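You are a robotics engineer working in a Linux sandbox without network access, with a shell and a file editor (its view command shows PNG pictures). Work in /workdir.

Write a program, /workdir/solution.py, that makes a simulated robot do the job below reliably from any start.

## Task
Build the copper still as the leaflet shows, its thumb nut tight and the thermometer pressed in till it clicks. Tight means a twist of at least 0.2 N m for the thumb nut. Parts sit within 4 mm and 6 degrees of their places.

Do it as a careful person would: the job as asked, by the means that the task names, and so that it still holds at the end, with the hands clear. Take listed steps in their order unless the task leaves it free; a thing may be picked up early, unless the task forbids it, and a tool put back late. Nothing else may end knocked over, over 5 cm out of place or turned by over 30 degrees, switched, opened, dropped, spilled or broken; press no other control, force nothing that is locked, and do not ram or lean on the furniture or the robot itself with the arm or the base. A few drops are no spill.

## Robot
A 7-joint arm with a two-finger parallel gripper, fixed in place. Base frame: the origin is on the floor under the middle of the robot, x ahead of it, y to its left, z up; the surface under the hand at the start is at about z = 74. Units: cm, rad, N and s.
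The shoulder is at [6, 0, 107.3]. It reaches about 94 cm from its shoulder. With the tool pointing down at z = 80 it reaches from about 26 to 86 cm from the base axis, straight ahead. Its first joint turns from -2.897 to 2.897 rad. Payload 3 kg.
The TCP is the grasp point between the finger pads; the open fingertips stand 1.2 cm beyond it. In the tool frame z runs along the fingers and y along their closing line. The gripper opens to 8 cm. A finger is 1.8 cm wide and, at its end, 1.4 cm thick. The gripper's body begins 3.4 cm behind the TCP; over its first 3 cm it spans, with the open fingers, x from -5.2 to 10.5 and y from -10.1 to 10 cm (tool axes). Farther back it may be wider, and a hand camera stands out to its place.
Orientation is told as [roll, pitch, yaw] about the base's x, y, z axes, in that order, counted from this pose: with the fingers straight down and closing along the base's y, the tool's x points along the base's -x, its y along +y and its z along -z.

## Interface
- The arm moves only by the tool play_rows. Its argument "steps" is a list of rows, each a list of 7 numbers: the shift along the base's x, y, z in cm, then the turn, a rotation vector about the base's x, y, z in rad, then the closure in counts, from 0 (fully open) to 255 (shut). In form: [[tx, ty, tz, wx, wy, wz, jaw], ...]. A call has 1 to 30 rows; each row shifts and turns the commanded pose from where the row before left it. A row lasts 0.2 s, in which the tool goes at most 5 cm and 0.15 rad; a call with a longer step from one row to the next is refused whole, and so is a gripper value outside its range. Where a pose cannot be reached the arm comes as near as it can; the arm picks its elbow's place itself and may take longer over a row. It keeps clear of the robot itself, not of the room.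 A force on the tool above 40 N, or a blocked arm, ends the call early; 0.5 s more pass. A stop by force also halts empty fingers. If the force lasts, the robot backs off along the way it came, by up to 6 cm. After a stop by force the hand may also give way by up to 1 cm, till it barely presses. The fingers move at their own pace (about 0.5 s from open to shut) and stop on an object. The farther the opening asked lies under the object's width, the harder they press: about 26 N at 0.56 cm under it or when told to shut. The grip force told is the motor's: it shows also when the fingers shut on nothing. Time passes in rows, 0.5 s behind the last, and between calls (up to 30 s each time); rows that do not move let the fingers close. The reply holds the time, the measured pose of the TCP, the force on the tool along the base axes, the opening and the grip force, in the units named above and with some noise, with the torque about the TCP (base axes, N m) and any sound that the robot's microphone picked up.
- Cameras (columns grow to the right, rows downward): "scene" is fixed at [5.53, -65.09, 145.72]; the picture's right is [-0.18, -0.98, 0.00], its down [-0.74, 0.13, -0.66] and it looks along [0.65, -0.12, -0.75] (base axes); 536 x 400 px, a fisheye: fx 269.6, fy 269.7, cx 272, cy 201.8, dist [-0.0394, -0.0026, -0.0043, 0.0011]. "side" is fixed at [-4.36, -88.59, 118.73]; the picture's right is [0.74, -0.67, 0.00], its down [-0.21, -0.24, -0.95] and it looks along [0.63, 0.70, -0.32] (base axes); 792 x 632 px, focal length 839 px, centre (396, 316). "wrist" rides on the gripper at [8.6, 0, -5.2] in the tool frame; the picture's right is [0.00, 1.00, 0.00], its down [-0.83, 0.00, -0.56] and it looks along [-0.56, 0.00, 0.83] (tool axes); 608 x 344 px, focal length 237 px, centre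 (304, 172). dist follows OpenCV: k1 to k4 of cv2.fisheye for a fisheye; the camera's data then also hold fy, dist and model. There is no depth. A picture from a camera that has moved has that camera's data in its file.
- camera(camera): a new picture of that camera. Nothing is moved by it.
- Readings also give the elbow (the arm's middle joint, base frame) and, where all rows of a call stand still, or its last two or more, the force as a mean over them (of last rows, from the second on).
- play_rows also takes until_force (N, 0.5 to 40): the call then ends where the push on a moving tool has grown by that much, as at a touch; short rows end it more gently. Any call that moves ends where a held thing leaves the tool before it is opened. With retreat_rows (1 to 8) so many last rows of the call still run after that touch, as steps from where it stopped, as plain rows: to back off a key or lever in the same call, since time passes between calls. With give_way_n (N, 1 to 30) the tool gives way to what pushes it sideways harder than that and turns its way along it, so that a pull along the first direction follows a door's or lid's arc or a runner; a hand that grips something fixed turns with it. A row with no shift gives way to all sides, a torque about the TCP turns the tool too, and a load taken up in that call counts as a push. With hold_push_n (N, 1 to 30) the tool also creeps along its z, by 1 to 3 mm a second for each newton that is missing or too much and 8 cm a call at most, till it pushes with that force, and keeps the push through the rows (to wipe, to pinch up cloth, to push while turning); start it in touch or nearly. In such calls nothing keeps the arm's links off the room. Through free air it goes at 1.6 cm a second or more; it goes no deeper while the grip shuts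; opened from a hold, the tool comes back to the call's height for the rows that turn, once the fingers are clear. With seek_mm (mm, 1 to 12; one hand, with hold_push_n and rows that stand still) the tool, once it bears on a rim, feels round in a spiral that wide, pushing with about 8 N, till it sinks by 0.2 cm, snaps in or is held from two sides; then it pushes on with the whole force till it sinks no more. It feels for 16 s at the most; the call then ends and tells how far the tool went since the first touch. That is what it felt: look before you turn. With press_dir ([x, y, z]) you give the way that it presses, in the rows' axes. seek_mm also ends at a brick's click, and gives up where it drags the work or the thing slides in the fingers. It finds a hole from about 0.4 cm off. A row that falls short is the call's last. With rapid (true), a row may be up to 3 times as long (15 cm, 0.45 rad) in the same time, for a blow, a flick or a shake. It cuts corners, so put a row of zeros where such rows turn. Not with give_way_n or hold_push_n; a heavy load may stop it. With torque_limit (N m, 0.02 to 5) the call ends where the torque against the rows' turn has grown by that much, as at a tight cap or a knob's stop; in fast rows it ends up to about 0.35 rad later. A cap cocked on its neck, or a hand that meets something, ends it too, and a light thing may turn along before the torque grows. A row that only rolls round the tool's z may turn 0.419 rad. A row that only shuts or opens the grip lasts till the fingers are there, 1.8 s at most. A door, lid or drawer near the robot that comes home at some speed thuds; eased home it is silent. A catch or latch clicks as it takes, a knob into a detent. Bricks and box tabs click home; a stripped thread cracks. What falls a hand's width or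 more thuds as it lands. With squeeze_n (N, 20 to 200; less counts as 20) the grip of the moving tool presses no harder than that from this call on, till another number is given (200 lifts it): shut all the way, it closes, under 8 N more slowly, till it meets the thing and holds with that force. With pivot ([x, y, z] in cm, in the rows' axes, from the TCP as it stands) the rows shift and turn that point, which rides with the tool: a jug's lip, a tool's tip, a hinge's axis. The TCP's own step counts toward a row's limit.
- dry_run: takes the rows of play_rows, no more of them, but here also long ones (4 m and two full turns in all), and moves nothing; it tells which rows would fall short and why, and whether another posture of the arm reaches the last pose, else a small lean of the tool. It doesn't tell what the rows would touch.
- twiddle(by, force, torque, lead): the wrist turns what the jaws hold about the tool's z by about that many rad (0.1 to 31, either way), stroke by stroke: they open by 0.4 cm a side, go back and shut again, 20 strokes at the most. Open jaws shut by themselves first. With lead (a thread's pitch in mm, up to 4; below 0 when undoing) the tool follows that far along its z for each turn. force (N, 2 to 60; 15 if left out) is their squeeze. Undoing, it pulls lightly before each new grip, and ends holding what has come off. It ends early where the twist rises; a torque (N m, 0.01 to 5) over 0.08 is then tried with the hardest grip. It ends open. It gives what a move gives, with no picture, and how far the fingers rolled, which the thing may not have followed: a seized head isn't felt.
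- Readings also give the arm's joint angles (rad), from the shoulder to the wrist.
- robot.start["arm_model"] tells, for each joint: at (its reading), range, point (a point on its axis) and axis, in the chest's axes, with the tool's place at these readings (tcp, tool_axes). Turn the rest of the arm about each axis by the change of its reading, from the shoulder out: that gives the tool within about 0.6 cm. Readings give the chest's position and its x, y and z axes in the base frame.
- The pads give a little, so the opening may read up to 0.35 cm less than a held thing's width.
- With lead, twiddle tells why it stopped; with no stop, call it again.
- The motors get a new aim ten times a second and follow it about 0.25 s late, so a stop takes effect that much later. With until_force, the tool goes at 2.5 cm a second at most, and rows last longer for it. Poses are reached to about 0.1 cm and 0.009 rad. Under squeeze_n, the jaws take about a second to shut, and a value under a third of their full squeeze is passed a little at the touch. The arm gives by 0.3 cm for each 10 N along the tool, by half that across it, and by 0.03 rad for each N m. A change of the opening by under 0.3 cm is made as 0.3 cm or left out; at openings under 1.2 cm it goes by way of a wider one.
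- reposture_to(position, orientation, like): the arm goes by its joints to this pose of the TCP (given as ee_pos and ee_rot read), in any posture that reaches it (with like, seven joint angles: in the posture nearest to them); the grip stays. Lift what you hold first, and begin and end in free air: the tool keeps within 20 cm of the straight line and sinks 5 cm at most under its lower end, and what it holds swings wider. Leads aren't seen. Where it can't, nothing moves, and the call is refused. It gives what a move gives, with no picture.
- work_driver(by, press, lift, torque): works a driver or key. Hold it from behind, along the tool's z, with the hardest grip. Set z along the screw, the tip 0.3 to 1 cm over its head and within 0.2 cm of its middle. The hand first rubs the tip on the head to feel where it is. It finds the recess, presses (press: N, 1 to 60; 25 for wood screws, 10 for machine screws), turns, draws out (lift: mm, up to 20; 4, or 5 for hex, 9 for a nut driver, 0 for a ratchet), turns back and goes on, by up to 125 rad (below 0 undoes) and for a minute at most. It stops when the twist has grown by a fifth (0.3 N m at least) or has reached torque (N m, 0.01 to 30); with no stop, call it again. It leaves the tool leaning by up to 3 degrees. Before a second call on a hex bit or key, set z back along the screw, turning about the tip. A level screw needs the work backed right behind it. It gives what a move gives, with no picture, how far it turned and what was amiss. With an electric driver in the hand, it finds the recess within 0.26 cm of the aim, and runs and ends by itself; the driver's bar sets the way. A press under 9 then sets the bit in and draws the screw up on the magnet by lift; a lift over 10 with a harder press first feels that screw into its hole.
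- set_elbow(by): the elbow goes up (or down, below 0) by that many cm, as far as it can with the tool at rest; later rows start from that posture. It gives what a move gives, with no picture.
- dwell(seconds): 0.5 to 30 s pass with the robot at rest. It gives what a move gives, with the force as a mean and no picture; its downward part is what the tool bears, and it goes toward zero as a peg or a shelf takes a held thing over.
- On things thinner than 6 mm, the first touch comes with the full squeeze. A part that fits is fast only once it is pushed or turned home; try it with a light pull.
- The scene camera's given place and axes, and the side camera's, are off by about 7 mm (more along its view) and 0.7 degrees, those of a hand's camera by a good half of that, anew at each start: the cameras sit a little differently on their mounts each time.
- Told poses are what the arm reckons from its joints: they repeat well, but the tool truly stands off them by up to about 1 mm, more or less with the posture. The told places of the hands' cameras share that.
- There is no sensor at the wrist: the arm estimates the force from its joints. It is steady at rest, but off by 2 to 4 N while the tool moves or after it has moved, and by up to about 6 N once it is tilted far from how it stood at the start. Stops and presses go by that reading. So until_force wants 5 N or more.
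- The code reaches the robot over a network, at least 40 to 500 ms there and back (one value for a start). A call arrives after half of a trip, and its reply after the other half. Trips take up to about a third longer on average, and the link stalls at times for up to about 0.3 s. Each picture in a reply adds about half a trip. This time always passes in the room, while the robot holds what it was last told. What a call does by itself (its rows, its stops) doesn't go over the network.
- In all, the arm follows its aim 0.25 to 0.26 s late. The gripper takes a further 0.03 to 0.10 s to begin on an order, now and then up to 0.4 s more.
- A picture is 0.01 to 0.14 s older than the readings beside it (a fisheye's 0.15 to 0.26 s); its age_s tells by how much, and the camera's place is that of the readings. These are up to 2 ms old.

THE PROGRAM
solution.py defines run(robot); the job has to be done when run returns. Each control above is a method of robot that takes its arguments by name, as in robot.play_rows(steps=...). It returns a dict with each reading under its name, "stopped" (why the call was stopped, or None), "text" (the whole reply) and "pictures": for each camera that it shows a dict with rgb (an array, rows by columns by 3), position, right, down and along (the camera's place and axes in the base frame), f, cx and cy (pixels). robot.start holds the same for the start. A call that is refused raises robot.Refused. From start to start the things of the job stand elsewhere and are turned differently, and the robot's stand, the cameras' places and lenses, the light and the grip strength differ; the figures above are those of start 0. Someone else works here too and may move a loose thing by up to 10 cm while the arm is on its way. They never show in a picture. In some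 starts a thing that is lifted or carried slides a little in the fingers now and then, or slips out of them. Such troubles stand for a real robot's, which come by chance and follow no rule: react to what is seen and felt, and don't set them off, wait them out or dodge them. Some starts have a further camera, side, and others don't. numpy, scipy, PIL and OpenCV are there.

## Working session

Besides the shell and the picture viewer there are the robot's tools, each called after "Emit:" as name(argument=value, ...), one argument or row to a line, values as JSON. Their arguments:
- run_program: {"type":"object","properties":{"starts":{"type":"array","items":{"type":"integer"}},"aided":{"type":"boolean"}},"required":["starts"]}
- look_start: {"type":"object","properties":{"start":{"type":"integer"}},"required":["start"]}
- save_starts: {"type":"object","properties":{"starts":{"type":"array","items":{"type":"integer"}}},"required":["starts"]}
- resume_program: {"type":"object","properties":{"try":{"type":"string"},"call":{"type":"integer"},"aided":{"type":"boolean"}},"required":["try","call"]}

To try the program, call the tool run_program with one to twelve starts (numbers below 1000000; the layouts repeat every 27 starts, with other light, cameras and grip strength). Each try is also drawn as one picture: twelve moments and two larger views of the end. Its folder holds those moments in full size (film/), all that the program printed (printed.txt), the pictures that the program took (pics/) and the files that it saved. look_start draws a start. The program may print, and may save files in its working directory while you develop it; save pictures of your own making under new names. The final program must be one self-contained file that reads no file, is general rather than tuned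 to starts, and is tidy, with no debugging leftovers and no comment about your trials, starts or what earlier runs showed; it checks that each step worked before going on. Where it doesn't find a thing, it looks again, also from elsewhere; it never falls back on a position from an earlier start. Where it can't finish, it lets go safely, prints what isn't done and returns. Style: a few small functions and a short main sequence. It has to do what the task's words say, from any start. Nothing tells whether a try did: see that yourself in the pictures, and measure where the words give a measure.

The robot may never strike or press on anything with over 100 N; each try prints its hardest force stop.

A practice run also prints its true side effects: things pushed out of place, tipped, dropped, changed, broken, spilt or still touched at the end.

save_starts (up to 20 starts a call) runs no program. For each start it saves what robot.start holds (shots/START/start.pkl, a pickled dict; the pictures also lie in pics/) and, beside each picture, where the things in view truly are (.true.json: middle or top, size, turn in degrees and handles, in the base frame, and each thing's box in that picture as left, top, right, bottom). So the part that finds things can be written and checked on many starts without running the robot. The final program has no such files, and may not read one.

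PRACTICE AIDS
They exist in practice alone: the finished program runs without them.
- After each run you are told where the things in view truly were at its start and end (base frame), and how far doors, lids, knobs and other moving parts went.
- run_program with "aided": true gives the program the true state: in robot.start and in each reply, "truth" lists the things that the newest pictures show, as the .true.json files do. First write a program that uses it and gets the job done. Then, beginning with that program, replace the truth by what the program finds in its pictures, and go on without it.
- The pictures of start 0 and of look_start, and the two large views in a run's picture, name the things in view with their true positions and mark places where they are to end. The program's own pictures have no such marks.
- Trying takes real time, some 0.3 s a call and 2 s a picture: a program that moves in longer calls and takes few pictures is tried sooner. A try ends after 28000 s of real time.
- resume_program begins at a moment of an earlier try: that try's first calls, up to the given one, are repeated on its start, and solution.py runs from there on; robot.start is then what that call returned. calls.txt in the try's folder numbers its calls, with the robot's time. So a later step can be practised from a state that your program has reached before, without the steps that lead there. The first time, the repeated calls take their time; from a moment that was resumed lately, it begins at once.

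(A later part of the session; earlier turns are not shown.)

```bash
cd /workdir && cat src/d_plan.py src/e_arm.py
```

```text
# ------------------------------------------------------------------ reach and room

SHOULDER = np.array([6.0, 0.0, 107.3])
DOWN = pose(turn=np.diag([-1.0, 1.0, -1.0]))
UPPER_ARM, FOREARM, FULL_STRETCH = 32.66, 39.28, 70.8
ROOMY = 4.0
BODY = np.float32([[[-2.3, -1, -5], [2.3, 10.2, -3.4]], [[-3.1, -1, -10.7], [3.1, 10.2, -5]],
                   [[-5.2, -1, -9], [0, 4, -4.4]], [[6.8, -1, -8.7], [10.8, 1.6, -4.3]],
                   [[0, -1, -10.7], [7, 0.9, -6.5]], [[-8, -1, -15], [4.5, 8, -10.7]]])


def fingers(opening):
    """Boxes round one finger, in the tool's axes. Like BODY they stand for both sides of the hand."""
    return np.float32([[[-0.9, 0, -0.6], [0.9, 1.4, 1.2]], [[-1, 0, -2], [1, 2.1, -0.6]],
                       [[-1.1, 0, -3.4], [1.1, 2.8, -2]]]) + np.float32([0, opening / 2, 0])


def box_distance(boxes, points):
    x, y, z = points[..., 0], np.abs(points[..., 1]), points[..., 2]
    squares = [sum(np.square(value - np.clip(value, low, high)) for value, low, high in zip((x, y, z), *box))
               for box in boxes]
    return np.sqrt(np.min(squares, 0))


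class Posture:
    """How the arm stands, elbow up, for an array of tool poses."""

    def __init__(self, tools):
        ahead = tools[:, :3, 2]
        self.hub = tools[:, :3, 3] - 20.7 * ahead
        self.across = unit(np.cross(UP, self.hub - SHOULDER))
        for _ in range(4):
            out = unit(np.cross(ahead, self.across))
            self.wrist = self.hub - 8.8 * out
            span = self.wrist - SHOULDER
            self.stretch = length = np.linalg.norm(span, axis=1)
            bearing, rise = np.arctan2(span[:, 1], span[:, 0]), np.arcsin(span[:, 2] / length)
            upper, fore = (np.arccos(np.clip((a * a + length ** 2 - b * b) / (2 * a * length), -1, 1))
                           for a, b in ((UPPER_ARM, FOREARM), (FOREARM, UPPER_ARM)))
            lift, dip = rise + upper, rise - fore - 0.212
            forward = np.cos(dip)[:, None] * heading(bearing) + np.sin(dip)[:, None] * UP
            side, hinge = heading(bearing + np.pi / 2), np.cross(forward, ahead)
            self.across = unit(hinge * np.sign(np.sum(hinge * side, 1))[:, None] + 0.15 * side)
        self.elbow = SHOULDER + UPPER_ARM * (np.cos(lift)[:, None] * heading(bearing) + np.sin(lift)[:, None] * UP)
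        roll = angle_about(ahead, out, -tools[:, :3, 0])
        self.joints = np.stack([bearing, 1.315 - lift, 0 * lift, lift + 0.255 - dip,
                                angle_about(forward, side, self.across), angle_about(self.across, forward, ahead),
                                wrapped(roll + 0.785) - 0.785], 1)
        self.reachable = ((length < FULL_STRETCH) & (length > 24) & (self.joints[:, 5] > -0.45)
                          & (np.abs(self.joints[:, 6] + 0.785) < 2.6))

    def links(self):
        """The arm behind the hand as capsules: two ends and a radius."""
        return [(self.elbow, self.wrist, 7.0), (self.wrist - 7 * self.across, self.wrist + 7 * self.across, 5.5),
                (self.hub, self.hub, 7.0)]


def angle_about(axis, a, b):
    return np.arctan2(np.sum(np.cross(a, b) * axis, -1), np.sum(a * b, -1))


def gaps(tools, opening, places, load=None):
    """Free room by tool pose, by thing (the table and wall last) and by mover: fingers, the rest of the arm,
    and the load, which is a part's name with its pose in the tool's axes."""
    result = np.full((len(tools), len(places) + 1, 3), ROOMY)
    turns, origins = np.float32(tools[:, :3, :3]), np.float32(tools[:, None, :3, 3])
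    links = Posture(tools).links()
    for k, (name, place) in enumerate(places.items()):
        shape = KIT[name].shape
        cloud, middle = np.float32(carry(place, shape.cloud)), np.float32(carry(place, shape.middle))
        centres = ((middle - origins) @ turns)[:, 0]
        for mover, boxes in enumerate((fingers(opening), BODY)):
            near = box_distance(boxes, centres) < shape.radius + ROOMY
            result[near, k, mover] = box_distance(boxes, (cloud - origins[near]) @ turns[near]).min(1, initial=ROOMY)
        for a, b, radius in links:
            near = np.minimum(a[:, 2], b[:, 2]) - radius < cloud[:, 2].max() + ROOMY
            offsets, line = cloud[::5] - a[near, None], (b - a)[near, None]
            share = np.clip(np.sum(offsets * line, -1) / (np.sum(line * line, -1) + 1e-6), 0, 1)
            gap = np.linalg.norm(offsets - share[..., None] * line, axis=-1).min(1, initial=np.inf) - radius
            result[near, k, 1] = np.minimum(result[near, k, 1], gap)
        if load:
            held, frames = KIT[load[0]].shape, inverse(place) @ tools @ load[1]
            near = shape.distance(frames[:, :3, :3] @ held.middle + frames[:, :3, 3]) < held.radius + ROOMY
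            points = held.cloud[::2] @ frames[near, :3, :3].transpose(0, 2, 1) + frames[near, None, :3, 3]
            result[near, k, 2] = shape.distance(points).min(1, initial=ROOMY)
    outlines = [corners_of(fingers(opening)), corners_of(BODY)]
    if load:
        outlines.append(carry(load[1], KIT[load[0]].shape.cloud[::2]))
    for mover, outline in enumerate(outlines):
        points = outline @ turns.transpose(0, 2, 1) + origins
        room = points[..., 2] - TABLE
        if "leaflet" in places:
            room = np.minimum(room, 17 - (points - places["leaflet"][:3, 3]) @ np.cross(UP, places["leaflet"][:3, 0]))
        result[:, -1, mover] = room.min(1, initial=ROOMY)
    return result


def corners_of(boxes):
    return np.vstack([grid(box[:, 0], box[1, 1] * np.array([-1, 1]), box[:, 2]) for box in boxes])


def polar(tool):
    """A tool pose as bearing, radius and height about the shoulder, spin against the bearing, and lean."""
    x, y = tool[:2, 3] - SHOULDER[:2]
    level = (tool @ DOWN)[:3, :3]
    bearing, yaw = np.arctan2(y, x), 2 * np.arctan2(*Rotation.from_matrix(level).as_quat()[2:])
    lean = rotvec(rot(-yaw * UP) @ level)
    return np.array([bearing, np.hypot(x, y), tool[2, 3], wrapped(yaw - bearing - 0.785) + 0.785, *lean[:2]])


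def from_polar(bearing, radius, height, spin=0.0, roll=0.0, pitch=0.0):
    position = SHOULDER * [1, 1, 0] + radius * heading(bearing) + height * UP
    return pose(position, (bearing + spin) * UP) @ pose(turn=(roll, pitch, 0)) @ DOWN


def arch(start, goal, height):
    """Tool poses up to a height, round the shoulder and down again, drawn in where the arm is too short."""
    a, b = polar(start), polar(goal)
    knots = [a, *(np.where(np.arange(6) == 2, max(height, end[2]), end) for end in (a, b)), b]
    path = [a]
    for first, second in zip(knots, knots[1:]):
        change = np.abs(second - first)
        count = max(np.linalg.norm(change[:3] * [max(a[1], b[1]), 1, 1]) / 3,
                    np.hypot(change[0] + change[3], np.hypot(*change[4:])) / 0.13)
        path.extend(np.linspace(first, second, int(np.ceil(count)) + 1)[1:])
    path = np.array(path)
    excess = Posture(np.array([from_polar(*values) for values in path])).stretch - FULL_STRETCH
    path[:, 1] -= 1.1 * np.maximum(excess - max(excess[0], excess[-1], 0), 0)
    return np.array([from_polar(*values) for values in path])


def route(start, goal, opening, places, load=None):
    """The lowest arch between two tool poses that keeps well clear of everything, or None."""
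    best, best_room = None, 0.5
    for height in np.arange(min(start[2, 3], goal[2, 3]), 128, 3.0):
        path = arch(start, goal, height)
        room = gaps(path, opening, places, load).min((1, 2))
        aside = np.min([np.linalg.norm(path[:, :2, 3] - end[:2, 3], axis=1)
                        + 10 * np.linalg.norm(path[:, :3, 0] - end[:3, 0], axis=1) for end in (start, goal)], 0)
        least = np.min(room + np.maximum(2.5 - aside, 0) * (room > 0.1))
        if least > 2.5:
            return path
        if least > best_room:
            best, best_room = path, least
    return best


# ------------------------------------------------------------------ choice of grasps

def opening_for(name, margin=0.6):
    return min(8.0, KIT[name].width + 2 * margin)


def grasps(name):
    """Tool poses in the part's axes, each behind a cost that grows with its lean; the cheapest first."""
    part, found = KIT[name], []
    pitches = np.radians([0, 8, -8, 16, -16, 24, -24, 32, -32, 40, -40])
    rolls = pitches if name == "neck" else [0]
    shifts = {"bracket": [(0, y, 0) for y in (0, 1.5, 3)], "neck": [(x, 0, 0) for x in (0, -2.5, 2.5)]}
    turns = {"bracket": [np.pi / 2, -np.pi / 2], "neck": [0, np.pi]}
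    for pitch, roll, shift, turn in product(pitches, rolls, shifts.get(name, [(0, 0, 0)]), turns.get(name, [0])):
        higher = 0.9 * abs(np.sin(pitch)) + 1.2 * (np.cos(pitch) - 1)
        grasp = pose(np.add(part.grip, shift) + higher * UP, turn * UP) @ pose(turn=(roll, 0, 0))
        grasp = grasp @ pose(turn=(0, pitch, 0)) @ DOWN
        if box_distance(BODY, carry(inverse(grasp), part.shape.cloud)).min() > 0.5:
            lean = np.hypot(pitch, roll)
            found.append((12 * lean ** 2 + lean + 0.2 * np.linalg.norm(shift), grasp))
    return sorted(found, key=lambda entry: entry[0])


def stance(name, place, grasp, places):
    """The best way to stand at a part's place with this grasp: its cost and the part's pose, spun if it is round."""
    spins = np.radians(np.arange(0, 360, 15)) + np.arctan2(place[1, 3], place[0, 3] - SHOULDER[0]) - yaw_of(place)
    frames = np.array([place @ pose(turn=spin * UP) for spin in (spins if KIT[name].round else [0])])
    posture = Posture(frames @ grasp)
    cost = 0.1 * posture.joints[:, 6] ** 2 + posture.joints[:, 4] ** 2 + np.exp(posture.stretch - FULL_STRETCH)
    cost[~posture.reachable] = np.inf
    others = without(places, name)
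    for lift in (0, 4, 9):
        alive = np.isfinite(cost)
        if alive.any():
            room = gaps(pose(lift * UP) @ frames[alive] @ grasp, opening_for(name), others)
            tight = (room[..., 0] < 0.03) | (room[..., 1] < 0.3)
            crowding = 2 * np.exp(-room[..., 0] / 0.4) + 6 * np.exp(-room[..., 1] / 0.8) - 0.04
            cost[alive] += np.where(tight.any(1), np.inf, crowding.sum(1))
    return cost.min(), frames[cost.argmin()]


def without(places, *names):
    return {name: place for name, place in places.items() if name not in names}


def plan(name, goal, places):
    """The cheapest way to take a part to a goal: cost, grasp, and the part's spun poses at both ends."""
    best = (np.inf, None, None, None)
    for cost, grasp in grasps(name):
        if cost >= best[0]:
            break
        there, start = stance(name, places[name], grasp, places)
        if cost + there < best[0]:
            here, end = stance(name, goal, grasp, places)
            if cost + there + here < best[0]:
                best = (cost + there + here, grasp, start, end)
    return best


def seat_of(name, places):
    return places[KIT[name].on] @ pose(KIT[name].seat)


# ------------------------------------------------------------------ the arm

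class Trouble(Exception):
    """A step went wrong; it may be tried again after a new look."""


class Arm:
    def __init__(self, robot):
        self.robot, self.jaw = robot, 0
        self.note(robot.start)

    def note(self, reply):
        self.reply, self.width = reply, reply["gripper_width"]
        self.tool = pose(reply["ee_pos"], Rotation.from_euler("xyz", reply["ee_rot"]).as_matrix()) @ DOWN
        return reply

    def play(self, steps, **options):
        """Plays shifts and turns; False if something stopped them."""
        for first in range(0, len(steps), 30):
            rows = [[*map(float, step), self.jaw] for step in steps[first:first + 30]]
            if self.note(self.robot.play_rows(steps=rows, **options))["stopped"]:
                return False
        return True

    def follow(self, path, stride=3.5, swing=0.14, **options):
        """Goes through the tool poses in rows of at most a stride (cm) and a swing (rad)."""
        steps = []
        for a, b in zip([self.tool, *path], path):
            step = np.r_[b[:3, 3] - a[:3, 3], rotvec(b[:3, :3] @ a[:3, :3].T)]
            count = int(max(np.linalg.norm(step[:3]) / stride, np.linalg.norm(step[3:]) / swing)) + 1
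            steps += [step / count] * count
        return self.play(steps, **options)

    def move(self, goal, stride=3.5, **options):
        return self.follow([goal], stride, **options)

    def miss(self, goal):
        """How far the tool is from a pose, a turn counting as on a lever of 10 cm."""
        return (np.linalg.norm(goal[:3, 3] - self.tool[:3, 3])
                + 10 * np.linalg.norm(rotvec(goal[:3, :3] @ self.tool[:3, :3].T)))

    def settle(self, goal):
        """Goes to a pose near by and takes out what is left of the error."""
        for _ in range(3):
            if self.miss(goal) > 0.05:
                self.move(goal, 1.0, swing=0.05)

    def open(self, opening):
        self.jaw = int(np.clip(round(255 * (1 - opening / 8)), 0, 255))
        self.play([np.zeros(6)])

    def repose(self, goal):
        """Goes to a pose by the joints, into the posture with the elbow up."""
        turn = Rotation.from_matrix((goal @ DOWN)[:3, :3]).as_euler("xyz")
        self.note(self.robot.reposture_to(position=goal[:3, 3].tolist(), orientation=turn.tolist(),
                                          like=Posture(goal[None]).joints[0].tolist()))
```

```bash
cd /workdir && for f in x1 x2 x3 spy mk truth data t_plan t_parts t_close show mont; do echo "=== $f"; cat dev/$f.py; done
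```

```text
=== x1
import pickle
LOG=[];TR={}
np.set_printoptions(precision=2,suppress=True,linewidth=200)
def shot(A,tag,**kw):
    r=A.robot.camera(camera='wrist');T={NAMES.get(t['name'],t['name']):t for t in r.get('truth',[])};TR.update(T)
    LOG.append(dict(tag=tag,cam=r['pictures']['wrist'],tool=A.tool.copy(),w=A.width,truth=T,**kw))
    return T
def go(A,goal,P,load=None):
    path=route(A.tool,goal,A.width,P,load)
    if path is None: raise Trouble('no route')
    ok=A.follow(path[1:])
    if not ok or A.miss(goal)>0.5: print('  go',ok,A.miss(goal),A.reply['text'][-200:])
    A.settle(goal)
def brief(t): return t and (t['centre'],t['foot_top_z'],t['yaw'],t['tilt'])
def pick(A,n,P):
    goal=seat_of(n,P)
    c,G,a,b=plan(n,goal,P)
    sh=KIT[n].shape
    A.open(opening_for(n))
    up=max(sh.bounds[1,2]+3-G[2,3],0)+1.2
    go(A,shifted(a@G,up*UP),P)
    T=shot(A,('above',n))
    if n in T and np.linalg.norm(tpose(T[n])[:3,3]-P[n][:3,3])>0.3:
        print('  moved',n,brief(T[n])); P[n]=tpose(T[n]); return pick(A,n,P)
    A.move(a@G,1.0);A.settle(a@G)
    A.open(0); A.play([np.zeros(6)])
    L=inverse(A.tool)@a
    print(n,'cost %.1f'%c,'w',A.width,A.reply['finger_force'],'q',np.array(A.reply['joint angles'])-Posture(A.tool[None]).joints[0])
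    shot(A,('grasp',n),load=L)
    A.move(shifted(A.tool,4*UP),1.0)
    return L,b
def place(A,n,P,L,b,extra=0.6):
    seat=b@inverse(L);d=KIT[n].depth
    go(A,shifted(seat,(d+1.5)*UP),without(P,n),(n,L))
    T=shot(A,('hover',n),load=L)
    if n in T:
        e=tpose(T[n])[:3,3]-(A.tool@L)[:3,3]
        print('  hover err',e,T[n]['tilt'],A.width,A.reply['contact_force'])
    ok=A.move(shifted(seat,0.8*UP),0.5,until_force=7) and A.move(shifted(seat,-extra*UP),0.12,until_force=6)
    print('  stop',not ok,'dz',(A.tool@L)[:3,3]-b[:3,3],A.reply['contact_force'],A.reply['text'].split('joint angles')[0][-90:].replace('\n','|'))
    return seat
def release(A,n,P,b):
    A.open(opening_for(n,0.45))
    A.move(shifted(A.tool,6*UP),1.5)
    T=shot(A,('after',n))
    print('  after',brief(T.get(n)),'model',b[:3,3])
    P[n]=b.copy()
    if n in T: P[n][2,3]=T[n]['foot_top_z'][0]
def run(robot):
    robot=Spy(robot);A=Arm(robot);P={k:np.array(v) for k,v in P0.items()}
    try:
        main(A,P)
    finally:
        pickle.dump((LOG,P),open('log.pkl','wb'))
=== x2
def survey(A):
    b,r=polar(A.tool)[:2]
    A.move(shifted(A.tool,(113-A.tool[2,3])*UP))
    A.repose(from_polar(b,40,112,0,0,0.15))
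    T=shot(A,('first',''))
    for d in (-0.6,-1.2,0.6):
        if 'base' in TR: break
        A.follow(arch(A.tool,from_polar(b+d,40,112,0,0,0.15),112)); shot(A,('first',''))
    n=wrapped(np.radians(TR['base']['yaw']+90))
    for r,pitch,ds in ((34,0.2,(0.66,0,-0.66)),(58,0.1,(-0.55,0,0.55))):
        for d in ds:
            A.follow(arch(A.tool,from_polar(n+d,r,110,0,0,pitch),110)); shot(A,('survey',''))
    c=np.array(TR['base']['centre']); az=np.arctan2(c[1],c[0]-6); r=np.hypot(c[1],c[0]-6)
    for v in [(r,93,-1.5),(r,93,-0.1),(r,93,1.3),(r,93,2.8),(r-10,93,0,0,-0.3),(r+8,95,0,0,0.45)]:
        A.follow(arch(A.tool,from_polar(az,*v),93)); A.play([np.zeros(6)]); shot(A,('cal',''))
def tidy(A):
    q=A.reply['joint angles']
    if abs(q[2])>0.8:
        print('  repose',q); A.move(shifted(A.tool,max(113-A.tool[2,3],0)*UP)); A.repose(A.tool)
def roll(A,by,step,**kw):
    n=int(np.ceil(abs(by)/step)); z=A.tool[:3,2]
    return A.play([np.r_[0,0,0,z*by/n]]*n,**kw)
def whereis(A,n):
    r=A.robot.camera(camera='scene');T={NAMES.get(t['name'],t['name']):t for t in r.get('truth',[])}
    T.update(shot(A,('lost',n)))
    return brief(T.get(n))
def main(A,P):
    survey(A)
    P.clear();P.update(tplaces(TR.values()))
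    for n in STEPS:
        if n=='nut': P[n]=P[n]; continue
        tidy(A)
        for k in range(3):
            goal=seat_of(n,P)
            c,G,a,b=plan(n,goal,P)
            if G is None: print(n,'no plan'); return
            A.open(opening_for(n))
            go(A,shifted(a@G,(max(KIT[n].shape.bounds[1,2]+3-G[2,3],0)+1.2)*UP),P)
            T=shot(A,('above',n))
            moved=[m for m in T if m in P and m in STEPS and np.linalg.norm(tpose(T[m])[:3,3]-P[m][:3,3])>0.6]
            for m in moved: print('  at',n,'moved',m,P[m][:3,3],brief(T[m])); P[m]=tpose(T[m])
            if n not in T: print('  not seen',n,whereis(A,n))
            if n not in moved: break
        ok=A.move(a@G,1.0);A.settle(a@G)
        A.open(0); A.play([np.zeros(6)])
        L=inverse(A.tool)@a; w=A.width
        T=shot(A,('grasp',n),load=L)
        if abs(w-KIT[n].width)>0.4: print(n,'width',w,ok,brief(T.get(n)),P[n][:3,3]); return
        z0=A.tool[:3,3].copy()
        ok=A.move(shifted(A.tool,4*UP),1.0)
        seat=b@inverse(L);d=KIT[n].depth;hover=shifted(seat,(d+1.5)*UP)
        if ok:
            path=route(A.tool,hover,A.width,without(P,n),(n,L))
            if path is None: print(n,'no route'); return
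            ok=A.follow(path[1:])
        if not ok or A.width<w-0.3:
            print(n,'CARRY',A.reply['stopped'],A.reply.get('heard'),'w',w,A.width,'from',z0,'at',A.tool[:3,3],'to',hover[:3,3]); A.play([np.zeros(6)]*8); print('   ',A.reply.get('heard'),whereis(A,n)); return
        A.settle(hover)
        T=shot(A,('hover',n),load=L)
        e=np.array(T[n]['centre'])-carry(A.tool@L,KIT[n].shape.middle)
        if np.abs(e).max()>0.22 or T[n]['tilt']>2: print(n,'SLID',e@A.tool[:3,:3],T[n]['tilt'],w,A.width,'lean',np.degrees(np.arccos(-G[2,2])).round())
        if T[n]['tilt']>6: return
        if np.abs(e).max()>0.15: seat=shifted(seat,-e); A.settle(shifted(seat,(d+1.5)*UP))
        ok=A.move(shifted(seat,0.8*UP),0.5,until_force=7) and A.move(shifted(seat,-0.4*UP),0.12,until_force=6)
        dz=A.tool[2,3]-seat[2,3]
        if abs(dz)>0.2: print(n,'dz %.2f'%dz,A.reply['stopped'][:30])
        if dz>0.8 and n!='thermometer': return
        A.open(opening_for(n,0.45)); A.move(shifted(A.tool,6*UP),1.5)
        T=shot(A,('after',n)); P[n]=b.copy()
        if n in T and np.abs(tpose(T[n])[:3,3]-b[:3,3]).max()>0.25: print(n,'after',tpose(T[n])[:3,3]-b[:3,3],T[n]['tilt'])
        if n=='bracket': print('to bracket ok'); return
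=== x3
def main(A,P):
    survey(A)
    P.clear();P.update(tplaces(TR.values()))
    for n in ['burner']*4+['column','basket','head','pot','burner','bottle','coil','column','basket','head','pot']:
        tidy(A)
        for k in range(3):
            c,G,a,b=plan(n,P[n],P)
            if G is None: break
            A.open(opening_for(n))
            go(A,shifted(a@G,(max(KIT[n].shape.bounds[1,2]+3-G[2,3],0)+1.2)*UP),P)
            T=shot(A,('above',n))
            moved=[m for m in T if m in P and m in STEPS and np.linalg.norm(tpose(T[m])[:3,3]-P[m][:3,3])>0.3]
            for m in moved: P[m]=tpose(T[m])
            if n not in moved: break
        if G is None or T[n]['tilt']>5: continue
        ok=A.move(a@G,1.0);A.settle(a@G)
        A.open(0); A.play([np.zeros(6)])
        L=inverse(A.tool)@a; w=A.width; t0=A.reply['clock'];home=A.tool.copy();out=[]
        r=polar(home);far=from_polar(r[0]-0.3,min(r[1],60),100,*r[3:])
        for leg,goal in enumerate([shifted(home,1*UP),shifted(home,2.5*UP),shifted(home,5*UP),shifted(home,9*UP),shifted(home,15*UP),far,shifted(home,15*UP),shifted(home,2*UP)]):
            ok=A.move(goal,2.5)
            if not ok or A.width<w-0.3:
                t=A.reply['clock']-t0;A.play([np.zeros(6)]*8);print(n,'DROP leg',leg,'t %.1f'%t,'h %.1f'%(A.tool[2,3]-home[2,3]),whereis(A,n),a[:2,3]);ok=False;P[n]=tpose(TR[n]);break
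            if leg in(1,4,7):
                T=shot(A,('held',n),load=L);e=(np.array(T[n]['centre'])-carry(A.tool@L,KIT[n].shape.middle))@A.tool[:3,:3]
                if np.abs(e).max()>0.2 or T[n]['tilt']>2: out.append((leg,e.round(1).tolist(),T[n]['tilt']))
        if ok:
            print(n,'ok',out)
            A.move(shifted(home,-0.2*UP),0.2,until_force=6);A.open(opening_for(n));A.move(shifted(A.tool,6*UP))
=== spy
import pickle as _pickle, time as _time
class Spy:
    def __init__(s,robot):
        s._r=robot; s.start=robot.start; s.Refused=robot.Refused; s.log=[('start',{},robot.start)]
    def __getattr__(s,name):
        f=getattr(s._r,name)
        def call(**kw):
            r=f(**kw); s.log.append((name,kw,r))
            if r.get('stopped') and 'until_force' not in kw and 'torque_limit' not in kw: print('  [call',len(s.log)-1,name,'stopped:',r['stopped'],']')
            return r
        return call
=== mk
import sys
sys.path.insert(0,'/workdir/dev')
def mk(files,extra=''):
    open('/workdir/solution.py','w').write(''.join(open('/workdir/'+f).read() for f in files)+'\n'+extra)
def mkx(s,main):
    import t_plan
    P=t_plan.layout(s)
    mk(['src/a_geom.py','src/b_kit.py','src/d_plan.py','src/e_arm.py','dev/truth.py','dev/spy.py','dev/x1.py'],'P0='+repr({k:v.round(4).tolist() for k,v in P.items()})+'\n'+main)
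=== truth
NAMES={'still base':'base','parts board':'board','spirit burner':'burner','stove ring':'stove','boiler pot':'pot','seal ring':'seal','herb column':'column','lavender basket':'basket','onion head':'head','receiver bottle':'bottle','cooler bracket':'bracket','thumb nut':'nut','cooler jacket':'jacket','cooling coil':'coil','swan neck':'neck','thermometer':'thermometer'}
def tpose(t):
    return pose([*t['centre'][:2],t['foot_top_z'][0]],[0,0,np.radians(t['yaw'])])
def tplaces(T):
    P={NAMES[t['name']]:tpose(t) for t in T if t['name'] in NAMES}
    if 'base' in P: P['leaflet']=P['base']@pose([-42.5,27,0.3],[np.radians(60),0,0])
    return P
=== data
from base import *
import time
globals().update(load('a_geom.py','b_kit.py','c_view.py','d_plan.py','../dev/truth.py'))
np.set_printoptions(precision=2,suppress=True,linewidth=200)
def dataset(run):
    L=pickle.load(open(f'runs/{run}/log.pkl','rb'))[0]
    O=Optics(np.median([np.percentile(l['cam']['rgb'].reshape(-1,3),70,axis=0) for l in L if l['tag'][0] in('first','survey')][:1],0),np.zeros(6))
    V=[]
    for l in L:
        v=View(l['cam'],l['tool'],l['w'],O);v.l=l;v.tag=l['tag'];V.append(v)
    T={};[T.update(l['truth']) for l in L if l['tag'][0] in('first','survey','cal')]
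    P=tplaces(T.values());P.pop('leaflet',0)
    if 'still leaflet' in T:
        t=T['still leaflet'];P['leaflet']=pose([*t['centre'][:2],74],np.radians(t['yaw'])*UP)@pose([0,-9.65,0.15],(np.radians(60),0,0))
    return V,P,O
def draw(v,items,others={},size=450,Z=0,col=(0,255,0)):
    px=np.vstack([v.outline(n,F,without(others,n))[1] for n,F in items.items()])
    if len(px)==0: return np.zeros((10,10,3),np.uint8)
    c=(px.min(0)+px.max(0))/2
    Z=Z or size/((px.max(0)-px.min(0)).max()+24)
    M=np.array([[-Z,0,size/2+Z*c[0]],[0,-Z,size/2+Z*c[1]]])
    g=(255*(np.clip(v.image,0,255)/255.)**0.8).astype(np.uint8)
    im=cv2.warpAffine(np.ascontiguousarray(g[:,:,::-1]),M,(size,size),flags=cv2.INTER_CUBIC)
    for p in px@M[:,:2].T+M[:,2]: cv2.circle(im,(int(p[0]*16),int(p[1]*16)),16,col,-1,cv2.LINE_AA,4)
    return im
RUNS=[f'014_start{s}' for s in (0,2,4,7,8,9,12,14,16,19,21,24)]
MS=np.diag([.7,.7,.7,.01,.01,.01])
def calibrated(run):
    import os
    V,P,O=dataset(run);fn=f'/tmp/cal_{run}.pkl'
    if os.path.exists(fn): O.mount,F=pickle.load(open(fn,'rb')); return V,P,O,F
    cal=[v for v in V if v.tag[0] in('cal','survey')]
    F=shifted(P['base'],[.4,-.5,0])
    F=fit('base',F,cal,{},LEVEL,np.geomspace(2.5,.15,24),MS)
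    pickle.dump((O.mount,F),open(fn,'wb'))
    return V,P,O,F
=== t_plan
from base import *
import time
globals().update(load('a_geom.py','b_kit.py','d_plan.py','../dev/truth.py'))
np.set_printoptions(precision=2,suppress=True,linewidth=200)
A=pickle.load(open('dev/allT.pkl','rb'))
def layout(s):
    T={}
    for k in A:
        if k%27==s: T.update(A[k])
    import os
    if os.path.exists(f'runs/006_start{s}/log.pkl'): T.update(pickle.load(open(f'runs/006_start{s}/log.pkl','rb'))[1])
    P=tplaces(T.values())
    if 'board' not in P: P['board']=shifted(P['bracket']@pose([-6.5,2.4,0]),-2*UP)
    return P
if __name__=='__main__':
  print({n:len(p.shape.cloud) for n,p in KIT.items()})
  for s in map(int,sys.argv[1:]):
    P=layout(s)
    if 'base' not in P: print(s,'no base');continue
    out=[];t=time.time()
    for n in STEPS:
        g=seat_of(n,P);c,G,a,b=plan(n,g,P)
        out.append(f'{n[:4]} {c:.1f}'+('' if G is None or abs(G[2,2])>.999 else f'/{np.degrees(np.arccos(-G[2,2])):.0f}'))
        P[n]=g
    print(s,' '.join(out),round(time.time()-t,1))
=== t_parts
from data import *
ORDER=['board','leaflet','pot','jacket','head','column','stove','coil','neck','burner','bottle','basket','bracket','thermometer','seal','nut']
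for run in RUNS[int(sys.argv[1])::2]:
    t=time.time();V,P,O,B=calibrated(run)
    S=[v for v in V if v.tag[0]=='survey']
    print(run,O.mount*[1,1,1,100,100,100],B[:3,3]-P['base'][:3,3],'%.2f'%support('base',B,[v for v in V if v.tag[0]=='cal'],{})[0],'%.1fs'%(time.time()-t))
    K={'base':B};out=[];T={};[T.update(v.l['truth']) for v in S];PT={**P,**tplaces(T.values()),'leaflet':P.get('leaflet')}
    for n in ORDER:
        t=time.time()
        C=candidates(n,[np.radians(60) if n=='leaflet' else 0],S,K,carry(B,[0,5,0]),62)
        if n in ON_BOARD: C=np.concatenate([C,[K['board']@pose(ON_BOARD[n])]])
        s,F=best_fit(n,C,S,K,[1,1,.03,0,0,0 if KIT[n].round else .1])
        if F is None: out.append(f'{n} NONE');continue
        K[n]=F;e=np.linalg.norm(F[:3,3]-PT[n][:3,3]) if PT.get(n) is not None else -1
        out.append(f'{n[:4]} {s:.2f}'+(f' E{e:.1f}' if e>0.2 else '')+(f' [{len(C)//1000}k {time.time()-t:.0f}s]' if time.time()-t>3 else ''))
    print('   ',', '.join(out),flush=True)
=== t_close
from data import *
import collections
R=[]
for run in RUNS[int(sys.argv[1])::2]:
    V,P,O,B=calibrated(run)
    P['base']=B
    for v in V:
        kind,n=v.tag
        T=v.l['truth'];Pn=tplaces(T.values());Pn.pop('leaflet',0);Pn.pop('base',0);P.update(Pn)
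        if kind=='above' and n in T:
            F=tpose(T[n]);s,G=refine(n,shifted(F,[.33,-.25,0]),[v],without(P,n))
            R.append((kind,n,run,s,(G[:3,3]-F[:3,3])@v.tool[:3,:3],0))
        if kind in('grasp','hover') and n in T:
            F=tpose(T[n]);s,L=in_hand(n,v.l['load'],v,without(P,n));G=v.tool@L;m=KIT[n].shape.middle
            R.append((kind,n,run,s,(G[:3,3]-F[:3,3])@v.tool[:3,:3],np.degrees(tilt_of(G))-T[n]['tilt']))
            on=KIT[n].on
            if kind=='grasp': g0=R[-1][4]
            else: R.append(('slide',n,run,s,R[-1][4]-g0,0))
            if kind=='hover' and on in P:
                s2,H=refine(on,P[on],[v],{**without(P,on),n:G},0.4)
                if H is None: print('none',run,n);continue
                tb=tpose(T[on]) if on in T else P[on] if on!='base' else dataset(run)[1]['base']
                R.append(('parent',n,run,s2,(carry(H,KIT[n].seat)-carry(tb,KIT[n].seat))@v.tool[:3,:3],0))
                R.append(('diff',n,run,s2,R[-1][4]-R[-3][4],0))
        if kind=='after' and n in T:
            F=tpose(T[n]);s,G=refine(n,shifted(F,[.2,-.15,0]),[v],without(P,n))
            if G is not None: R.append((kind,n,run,s,(G[:3,3]-F[:3,3])@v.tool[:3,:3],0))
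pickle.dump(R,open(f'/tmp/R{sys.argv[1]}.pkl','wb'))
=== show
from base import *
import cv2,numpy as np
L=pickle.load(open(sys.argv[1]+'/log.pkl','rb'))[0]
want=sys.argv[2].split(',');tags=sys.argv[3].split(',')
sel=[l for l in L if l['tag'][1] in want and l['tag'][0] in tags]
mont([np.ascontiguousarray(l['cam']['rgb'][::-1,::-1,::-1]) for l in sel],'dev/v/m.png',int(sys.argv[4]),float(sys.argv[5]),[' '.join(l['tag']) for l in sel])
=== mont
import sys,cv2,numpy as np
def mont(files,out,cols,scale=1.0,labels=None):
    ims=[cv2.imread(f) if isinstance(f,str) else f for f in files]
    ims=[cv2.resize(i,None,fx=scale,fy=scale,interpolation=cv2.INTER_CUBIC if scale>1 else cv2.INTER_AREA) for i in ims]
    h=max(i.shape[0] for i in ims);w=max(i.shape[1] for i in ims)
    rows=(len(ims)+cols-1)//cols
    M=np.zeros((rows*h,cols*w,3),np.uint8)
    for k,i in enumerate(ims):
        i=i.copy()
        l=labels[k] if labels else (files[k][-34:] if isinstance(files[k],str) else str(k))
        cv2.putText(i,l,(3,12),0,0.45,(0,255,255),1)
        M[k//cols*h:k//cols*h+i.shape[0],k%cols*w:k%cols*w+i.shape[1]]=i
    cv2.imwrite(out,M)
if __name__=='__main__':
    mont(sys.argv[4:],sys.argv[1],int(sys.argv[2]),float(sys.argv[3]))
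```

View /workdir/start0/pics/000_side.png

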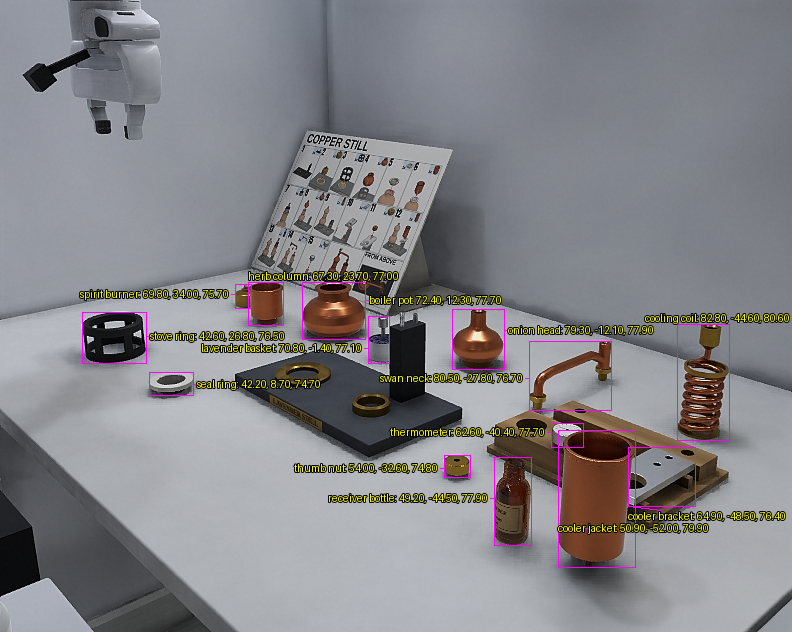

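```bash
cd /workdir && ls runs runs/013_start13 | head -70; cat dev/t_base.py dev/base.py; grep -h "moved" runs/014_*/printed.txt | cut -c1-150; grep -n -i "twiddle" runs/01[0-3]*/calls.txt | cut -c1-250 | head -20
```

```text
runs:
003_start0
004_start0
005_start0
006_start0
006_start1
006_start11
006_start13
006_start2
006_start20
006_start23
006_start6
007_start13
008_start13
009_start13
010_start13
011_start13
012_start13
013_start13
014_start0
014_start12
014_start14
014_start16
014_start19
014_start2
014_start21
014_start24
014_start4
014_start7
014_start8
014_start9
015_start0
015_start14
015_start19
015_start9

runs/013_start13:
calls.txt
film
film.png
log.pkl
pics
printed.txt
solution.py
from data import *
for run in RUNS:
    V,P,O=dataset(run);out=[]
    for v in [v for v in V if v.tag[0]=='first']:
        t=time.time()
        C=candidates('base',[0],[v],{},v.tool[:3,3],55)
        s,F=best_fit('base',C,[v],{},[1,1,.5,0,0,.05])
        out.append(f"{len(C)} {s:.2f} "+('' if F is None else f"{support('base',F,[v],{})[1]:.0f} {F[:3,3]-P['base'][:3,3]} {np.degrees(wrapped(yaw_of(F)-yaw_of(P['base']))):.1f}")+f' {time.time()-t:.1f}s')
    print(run,' | '.join(out))
import sys,pickle,glob
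sys.path.insert(0,'/workdir/dev')
from mont import mont
def load(*names):
    g={}
    exec('\n'.join(open(f'/workdir/src/{n}').read() for n in names),g)
    return g
  at basket moved basket [58.8 13.6 74. ] ([60.2, 19.6, 77.1], [74.0, 80.2], -104.0, 0)
  at burner moved basket [65.2 24.2 74. ] ([63.5, 30.3, 77.1], [74.0, 80.2], 1.0, 0)
  at seal moved seal [58.2 39.4 74. ] ([55.1, 44.7, 74.7], [74.0, 75.4], 84.0, 0)
runs/010_start13/calls.txt:239:239 309.9 s twiddle
runs/010_start13/calls.txt:241:241 337.8 s twiddle
runs/010_start13/calls.txt:243:243 397.7 s twiddle
runs/010_start13/calls.txt:244:244 435.1 s twiddle
runs/011_start13/calls.txt:239:239 309.9 s twiddle
runs/011_start13/calls.txt:241:241 337.8 s twiddle
runs/011_start13/calls.txt:243:243 397.7 s twiddle
runs/011_start13/calls.txt:244:244 435.1 s twiddle
runs/012_start13/calls.txt:239:239 309.9 s twiddle
runs/012_start13/calls.txt:241:241 337.8 s twiddle
runs/012_start13/calls.txt:243:243 397.7 s twiddle
runs/012_start13/calls.txt:244:244 435.1 s twiddle
runs/013_start13/calls.txt:239:239 309.9 s twiddle
runs/013_start13/calls.txt:241:241 337.8 s twiddle
runs/013_start13/calls.txt:243:243 397.7 s twiddle
runs/013_start13/calls.txt:244:244 435.1 s twiddle
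```

```bash
cd /workdir && for r in 011 012 013; do echo == $r; cat runs/${r}_start13/printed.txt | cut -c1-260 | tail -22; done; nproc; free -g
```

```text
== 011
  after ([50.3, -2.0, 89.8], [83.9, 95.7], -98.0, 0) model [50.3 -2.  83.7]
coil cost 0.1 w 2.18 39.1 q [ 0.16  0.   -0.15 -0.    0.02 -0.   -0.01]
  hover err [-0.01 -0.05 -0.03] 0 2.18 [1.0, 0.8, -1.6]
  stop True dz [-0.01  0.02 -0.11] [0.5, -0.3, 0.9] orce: [0.5, -0.3, 0.9]|torque: [-0.13, 0.04, 0.14]|gripper_width: 2.18|finger_force: 38.7|
  after ([50.3, -2.1, 93.2], [86.6, 99.7], -36.0, 0) model [50.3 -2.  86.7]
neck cost 0.6 w 1.09 39.0 q [-0.06  0.    0.09  0.   -0.1   0.    0.05]
  hover err [ 0.06 -0.03 -0.07] 1 1.09 [-0.3, -0.1, 2.4]
  stop True dz [ 0.07 -0.   -0.21] [-0.1, 1.7, 1.4] orce: [-0.1, 1.7, 1.4]|torque: [-0.28, -0.05, 0.1]|gripper_width: 1.09|finger_force: 39.2|
  after ([50.3, 4.9, 101.1], [98.4, 103.8], -90.0, 0) model [50.3  5.  98.6]
thermometer cost 1.0 w 3.05 38.7 q [ 0.18  0.01 -0.16 -0.    0.18  0.01 -0.13]
  hover err [-0.03 -0.08 -0.03] 1 3.05 [0.5, -0.1, 0.4]
  stop True dz [ 0.04 -0.04  1.12] [0.2, 2.1, 4.5] force: [0.2, 2.1, 4.5]|torque: [-0.41, 0.01, 0.04]|gripper_width: 3.05|finger_force: 39.3|
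106.43 [0.2, 2.2, 5.2] []
106.4 [-0.2, 1.9, 7.0] []
106.33 [-0.4, 1.9, 7.9] []
106.1 [-0.5, 0.6, 6.7] []
106.08 [-1.0, 0.5, 8.4] []
106.05 [-0.2, 0.8, 8.9] []
106.01 [-2.1, 1.0, 10.5] []
105.98 [-2.3, 1.0, 12.3] []
  after ([50.3, 11.9, 104.6], [103.1, 106.1], -29.0, 0) model [ 50.3  12.  102.4]
{'burner': ([50.4, 11.9, 77.5], [75.8, 79.1], 46.0, 0), 'stove': ([50.4, 12.0, 78.3], [75.8, 80.8], -49.0, 0), 'pot': ([50.4, 11.9, 83.9], [80.2, 87.7], -101.0, 0), 'seal': ([50.3, 11.9, 87.6], [86.9, 88.3], -24.0, 0), 'column': ([50.3, 12.0, 90.1], [87.1, 93.
== 012
100.82 [0.1, 0.3, 1.5] {} ]|stops so far: 1, the hardest at 45 N
100.65 [0.8, 1.0, 2.2] {} ]|stops so far: 1, the hardest at 45 N
100.58 [1.4, 1.7, 2.2] {} ]|stops so far: 1, the hardest at 45 N
100.41 [1.2, 1.2, 3.0] {} ]|stops so far: 1, the hardest at 45 N
100.34 [-0.2, 0.7, 2.0] {} ]|stops so far: 1, the hardest at 45 N
100.16 [-0.1, 0.5, 2.1] {} ]|stops so far: 1, the hardest at 45 N
100.1 [0.2, 0.5, 2.7] {} ]|stops so far: 1, the hardest at 45 N
99.95 [-0.9, -0.6, 2.0] {} ]|stops so far: 1, the hardest at 45 N
99.82 [-0.8, 0.9, 1.2] {} ]|stops so far: 1, the hardest at 45 N
99.72 [0.1, 0.6, 0.9] {} ]|stops so far: 1, the hardest at 45 N
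99.57 [0.2, 1.5, 2.2] {} ]|stops so far: 1, the hardest at 45 N
99.47 [0.2, 2.7, 2.1] {} ]|stops so far: 1, the hardest at 45 N
99.39 [-0.1, 1.2, 2.4] {} ]|stops so far: 1, the hardest at 45 N
99.22 [-0.3, 0.3, 2.0] {} ]|stops so far: 1, the hardest at 45 N
99.13 [-0.5, -0.4, 1.9] {} ]|stops so far: 1, the hardest at 45 N
98.95 [-0.5, -0.2, 2.5] {} ]|stops so far: 1, the hardest at 45 N
98.85 [-1.3, 1.0, 2.0] {} ]|stops so far: 1, the hardest at 45 N
98.77 [-0.1, 1.9, 1.3] {} ]|stops so far: 1, the hardest at 45 N
98.6 [-1.0, 0.3, 2.5] {} ]|stops so far: 1, the hardest at 45 N
98.52 [-1.3, 0.5, 1.6] {} ]|stops so far: 1, the hardest at 45 N
{'name': 'thermometer', 'centre': [55.2, -22.0, 77.7], 'size': [3.2, 3.2, 3.0], 'yaw': -98.0, 'tilt': 0, 'foot_top_z': [76.2, 79.2]}
== 013
103.0 [-1.7, 0.4, 15.7] {"joints allow a turn about the tool's z of": [2.443, -3.491]} 0.0001, 1.0]]
stops so far: 1, the hardest at 45 N
102.97 [-1.8, 0.1, 16.6] {"joints allow a turn about the tool's z of": [2.443, -3.491]} 0.0001, 1.0]]
stops so far: 1, the hardest at 45 N
102.97 [-1.9, -0.1, 17.3] {"joints allow a turn about the tool's z of": [2.443, -3.491]} 0.0001, 1.0]]
stops so far: 1, the hardest at 45 N
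102.6 [0.5, -0.3, 12.2] {"joints allow a turn about the tool's z of": [2.443, -3.491], 'heard': 'snap'} 0.0001, 1.0]]
heard: snap
stops so far: 1, the hardest at 45 N
102.59 [0.3, -0.5, 14.6] {"joints allow a turn about the tool's z of": [2.443, -3.491]} 0.0001, 1.0]]
stops so far: 1, the hardest at 45 N
102.59 [0.1, -0.5, 16.5] {"joints allow a turn about the tool's z of": [2.443, -3.491]} 0.0001, 1.0]]
stops so far: 1, the hardest at 45 N
102.59 [-0.3, -0.6, 18.7] {"joints allow a turn about the tool's z of": [2.443, -3.491]} 0.0001, 1.0]]
stops so far: 1, the hardest at 45 N
102.59 [-0.8, -0.8, 20.5] {"joints allow a turn about the tool's z of": [2.443, -3.491]} 0.0001, 1.0]]
stops so far: 1, the hardest at 45 N
102.59 [-1.1, -1.0, 22.8] {"joints allow a turn about the tool's z of": [2.443, -3.491]} 0.0001, 1.0]]
stops so far: 1, the hardest at 45 N
102.58 [-1.9, 1.0, 24.7] {"joints allow a turn about the tool's z of": [2.443, -3.491]} 0.0001, 1.0]]
stops so far: 1, the hardest at 45 N
  after ([50.4, 12.0, 104.1], [102.6, 105.6], -44.0, 0) model [ 50.3  12.  103.1]
2
               total        used        free      shared  buff/cache   available
Mem:               3           0           3           0           0           3
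Swap:              0           0           0
```

```bash
cd /workdir && for r in 008 009 010; do echo == $r; sed -n '/^def main/,$p' runs/${r}_start13/solution.py | cut -c1-200; tail -14 runs/${r}_start13/printed.txt | cut -c1-330; done; cat runs/015_*/printed.txt | grep -v "ok \[\]" | cut -c1-220
```

```text
== 008
def main(A,P):
    A.jaw=255
    print(A.tool[:3,3],polar(A.tool),A.reply['joint angles'])
    r=A.note(A.robot.twiddle(by=1.0,lead=1.0,torque=0.3)); print(r['text']); print(polar(A.tool))
    print(brief(shot(A,('nut','a')).get('nut')))
    r=A.note(A.robot.twiddle(by=6.0,lead=1.0,torque=0.3)); print(r['text']); print(polar(A.tool))
    print(brief(shot(A,('nut','a')).get('nut')))
    r=A.note(A.robot.twiddle(by=31.0,lead=1.0,torque=0.3)); print(r['text']); print(polar(A.tool))
    T=shot(A,('nut','a'));print(T.get('nut'),brief(T.get('bracket')))
contact_force: [1.2, 1.3, 1.5]
mean force: [1.07, 1.17, 1.45]
torque: [-0.24, 0.07, 0.06]
gripper_width: 4.17
finger_force: 0.0
joint angles: [1.998, -0.372, -2.077, 2.389, -0.56, 0.651, 1.82]
elbow: [18.9, -10.79, 135.3]
chest position: [-0.01, -0.01, 107.31]
chest axes: [[1.0, 0.0, 0.0], [0.0, 1.0, 0.0], [0.0, 0.0, 1.0]]
stops so far: 1, the hardest at 45 N
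fingers rolled: 15.882
strokes: 6
[-0.04 49.35 87.97 -1.42 -0.01 -0.  ]
{'name': 'thumb nut', 'centre': [55.3, -2.0, 87.1], 'size': [2.7, 2.7, 1.6], 'yaw': -69.0, 'tilt': 0, 'foot_top_z': [86.3, 87.9]} ([53.0, -2.0, 85.6], [84.9, 86.4], -90.0, 4)
== 009
def main(A,P):
    for k in range(4):
        r=A.note(A.robot.twiddle(by=8.0,lead=1.0,torque=0.3)); print(r['text'].split('stops so far')[1],r['stopped'],r['torque'],r['contact_force']); print(polar(A.tool))
        T=shot(A,('nut','a'));print(brief(T.get('nut')),brief(T.get('bracket')))
        if r['stopped']: print(r['text'],r.keys());break
ee_rot: [0.002, -0.01, 0.009]
contact_force: [0.6, -0.1, 0.5]
mean force: [0.37, -0.07, 0.56]
torque: [-0.26, 0.02, -0.04]
gripper_width: 4.09
finger_force: 0.1
joint angles: [1.813, -0.569, -1.901, 2.374, -0.841, 0.745, 0.531]
elbow: [18.22, -16.81, 132.49]
chest position: [-0.01, -0.01, 107.31]
chest axes: [[1.0, 0.0, 0.0], [0.0, 1.0, 0.0], [0.0, 0.0, 1.0]]
stops so far: 1, the hardest at 45 N
fingers rolled: 0.297
strokes: 2
stopped: the twist at the wrist rose to the torque asked for dict_keys(['stopped', 'text', 'clock', 'ee_pos', 'ee_rot', 'contact_force', 'mean force', 'torque', 'gripper_width', 'finger_force', 'joint angles', 'elbow', 'chest position', 'chest axes', 'stops so far', 'fingers rolled', 'strokes', 'truth', 'pictures'])
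== 010
def main(A,P):
    def say(t): print(t,'%.1f'%A.reply['clock'],polar(A.tool)[2:4],A.reply['torque'][2],A.reply['contact_force'],A.width,A.reply['finger_force'],A.reply['stopped'])
    A.jaw=int(255*(1-3.6/8))
    say('s')
    for k in range(3):
        roll(A,polar(A.tool)[3]-2.9,0.4); say('back')
        A.open(0); say('shut')
        roll(A,2.1,0.4,torque_limit=0.25); say('turn')
        A.open(3.6); say('open')
        A.move(shifted(A.tool,-0.033*UP))
    T=shot(A,('nut','a'));print(brief(T.get('nut')),brief(T.get('bracket')))
    roll(A,polar(A.tool)[3]-2.9,0.4); A.open(0); say('shut')
    roll(A,0.6,0.1,torque_limit=0.25);say('t')
    for k in range(22):
        roll(A,0.03,0.03);say('t')
        if abs(A.reply['torque'][2])>0.7: break
    T=shot(A,('nut','a'));print(brief(T.get('nut')),brief(T.get('bracket')))
    A.open(3.6); say('open')
t 471.5 [87.83  1.98] 0.06 [0.4, 0.8, 0.7] 2.6 38.6 None
t 472.4 [87.82  1.94] 0.02 [-0.2, 0.6, 0.0] 2.6 39.1 None
t 473.2 [87.82  1.92] 0.02 [0.6, 0.3, -0.5] 2.6 38.9 None
t 474.1 [87.82  1.88] 0.0 [1.3, 1.0, 1.0] 2.58 39.0 None
t 475.0 [87.82  1.85] -0.06 [1.3, -0.1, 1.4] 2.58 39.0 None
t 475.9 [87.82  1.83] 0.07 [0.4, 1.3, 0.8] 2.55 39.1 None
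t 476.7 [87.82  1.8 ] 0.17 [-0.3, 0.6, 1.2] 2.55 39.4 None
t 477.6 [87.82  1.77] 0.16 [0.8, 0.9, 0.0] 2.55 39.1 None
t 478.5 [87.82  1.74] 0.34 [0.3, -2.1, 0.4] 2.55 38.3 None
t 479.3 [87.82  1.71] 0.29 [1.0, 0.0, -0.3] 2.55 39.4 None
t 480.2 [87.81  1.68] 0.34 [0.9, -0.4, 0.4] 2.55 39.3 None
t 481.0 [87.81  1.65] 0.4 [1.9, 0.3, 0.3] 2.55 39.1 None
([55.3, -2.0, 86.9], [86.1, 87.7], 140.0, 0) ([53.1, -2.0, 85.7], [85.3, 86.1], -91.0, 0)
open 482.3 [87.81  1.64] 0.02 [0.3, -0.2, 0.9] 3.56 0.3 None
burner ok [(4, [-0.1, 0.0, 0.4], 0), (7, [-0.0, -0.0, 0.4], 0)]
burner DROP leg 2 t 3.4 h 2.9 ([71.5, 34.9, 75.7], [74.0, 77.3], -161.0, 0) [69.8 34. ]
head DROP leg 6 t 12.1 h 15.6 ([73.3, -19.2, 77.9], [74.0, 81.8], 92.0, 0) [ 79.3 -12.1]
burner ok [(7, [0.1, 0.0, 0.4], 0)]
  repose [0.021, 0.618, 0.834, 2.206, -0.798, 0.656, 0.543]
burner ok [(1, [-0.3, -0.0, 0.0], 0), (4, [-0.3, -0.1, 0.0], 0), (7, [-0.3, 0.0, 0.5], 0)]
  [call 208 play_rows stopped: stopped in row 1: the force on the tool passed its limit at 40 N (the readings are from after the stop); the commanded pose is now the measured one ]
pot DROP leg 1 t 2.3 h 2.5 ([74.4, 16.8, 77.8], [74.0, 81.5], -171.0, 0) [74.4 16.7]
burner ok [(1, [-0.3, -0.1, -0.1], 0), (4, [-0.3, -0.0, -0.0], 0), (7, [-0.3, -0.0, 0.0], 0)]
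  [call 382 play_rows stopped: stopped in row 1: the force on the tool passed its limit at 40 N (the readings are from after the stop); the commanded pose is now the measured one ]
pot DROP leg 4 t 5.4 h 13.6 ([73.9, 15.3, 77.8], [74.0, 81.5], 157.0, 0) [74.4 16.8]
burner DROP leg 4 t 4.5 h 14.9 ([59.9, 36.3, 75.7], [74.0, 77.3], 34.0, 0) [59.  34.9]
  repose [-0.363, 0.225, 0.932, 2.569, -0.403, 0.466, 0.288]
basket ok [(7, [-0.0, -0.1, 0.6], 0)]
  repose [-0.225, 0.04, 0.915, 2.92, -0.141, 0.194, 0.098]
burner DROP leg 4 t 6.1 h 15.0 ([30.3, 21.9, 75.7], [74.0, 77.3], 108.0, 0) [31.  22.4]
basket DROP leg 5 t 7.1 h 15.1 ([35.9, 49.8, 76.2], [73.7, 78.7], 150.0, 90) [54.7 44.6]
```

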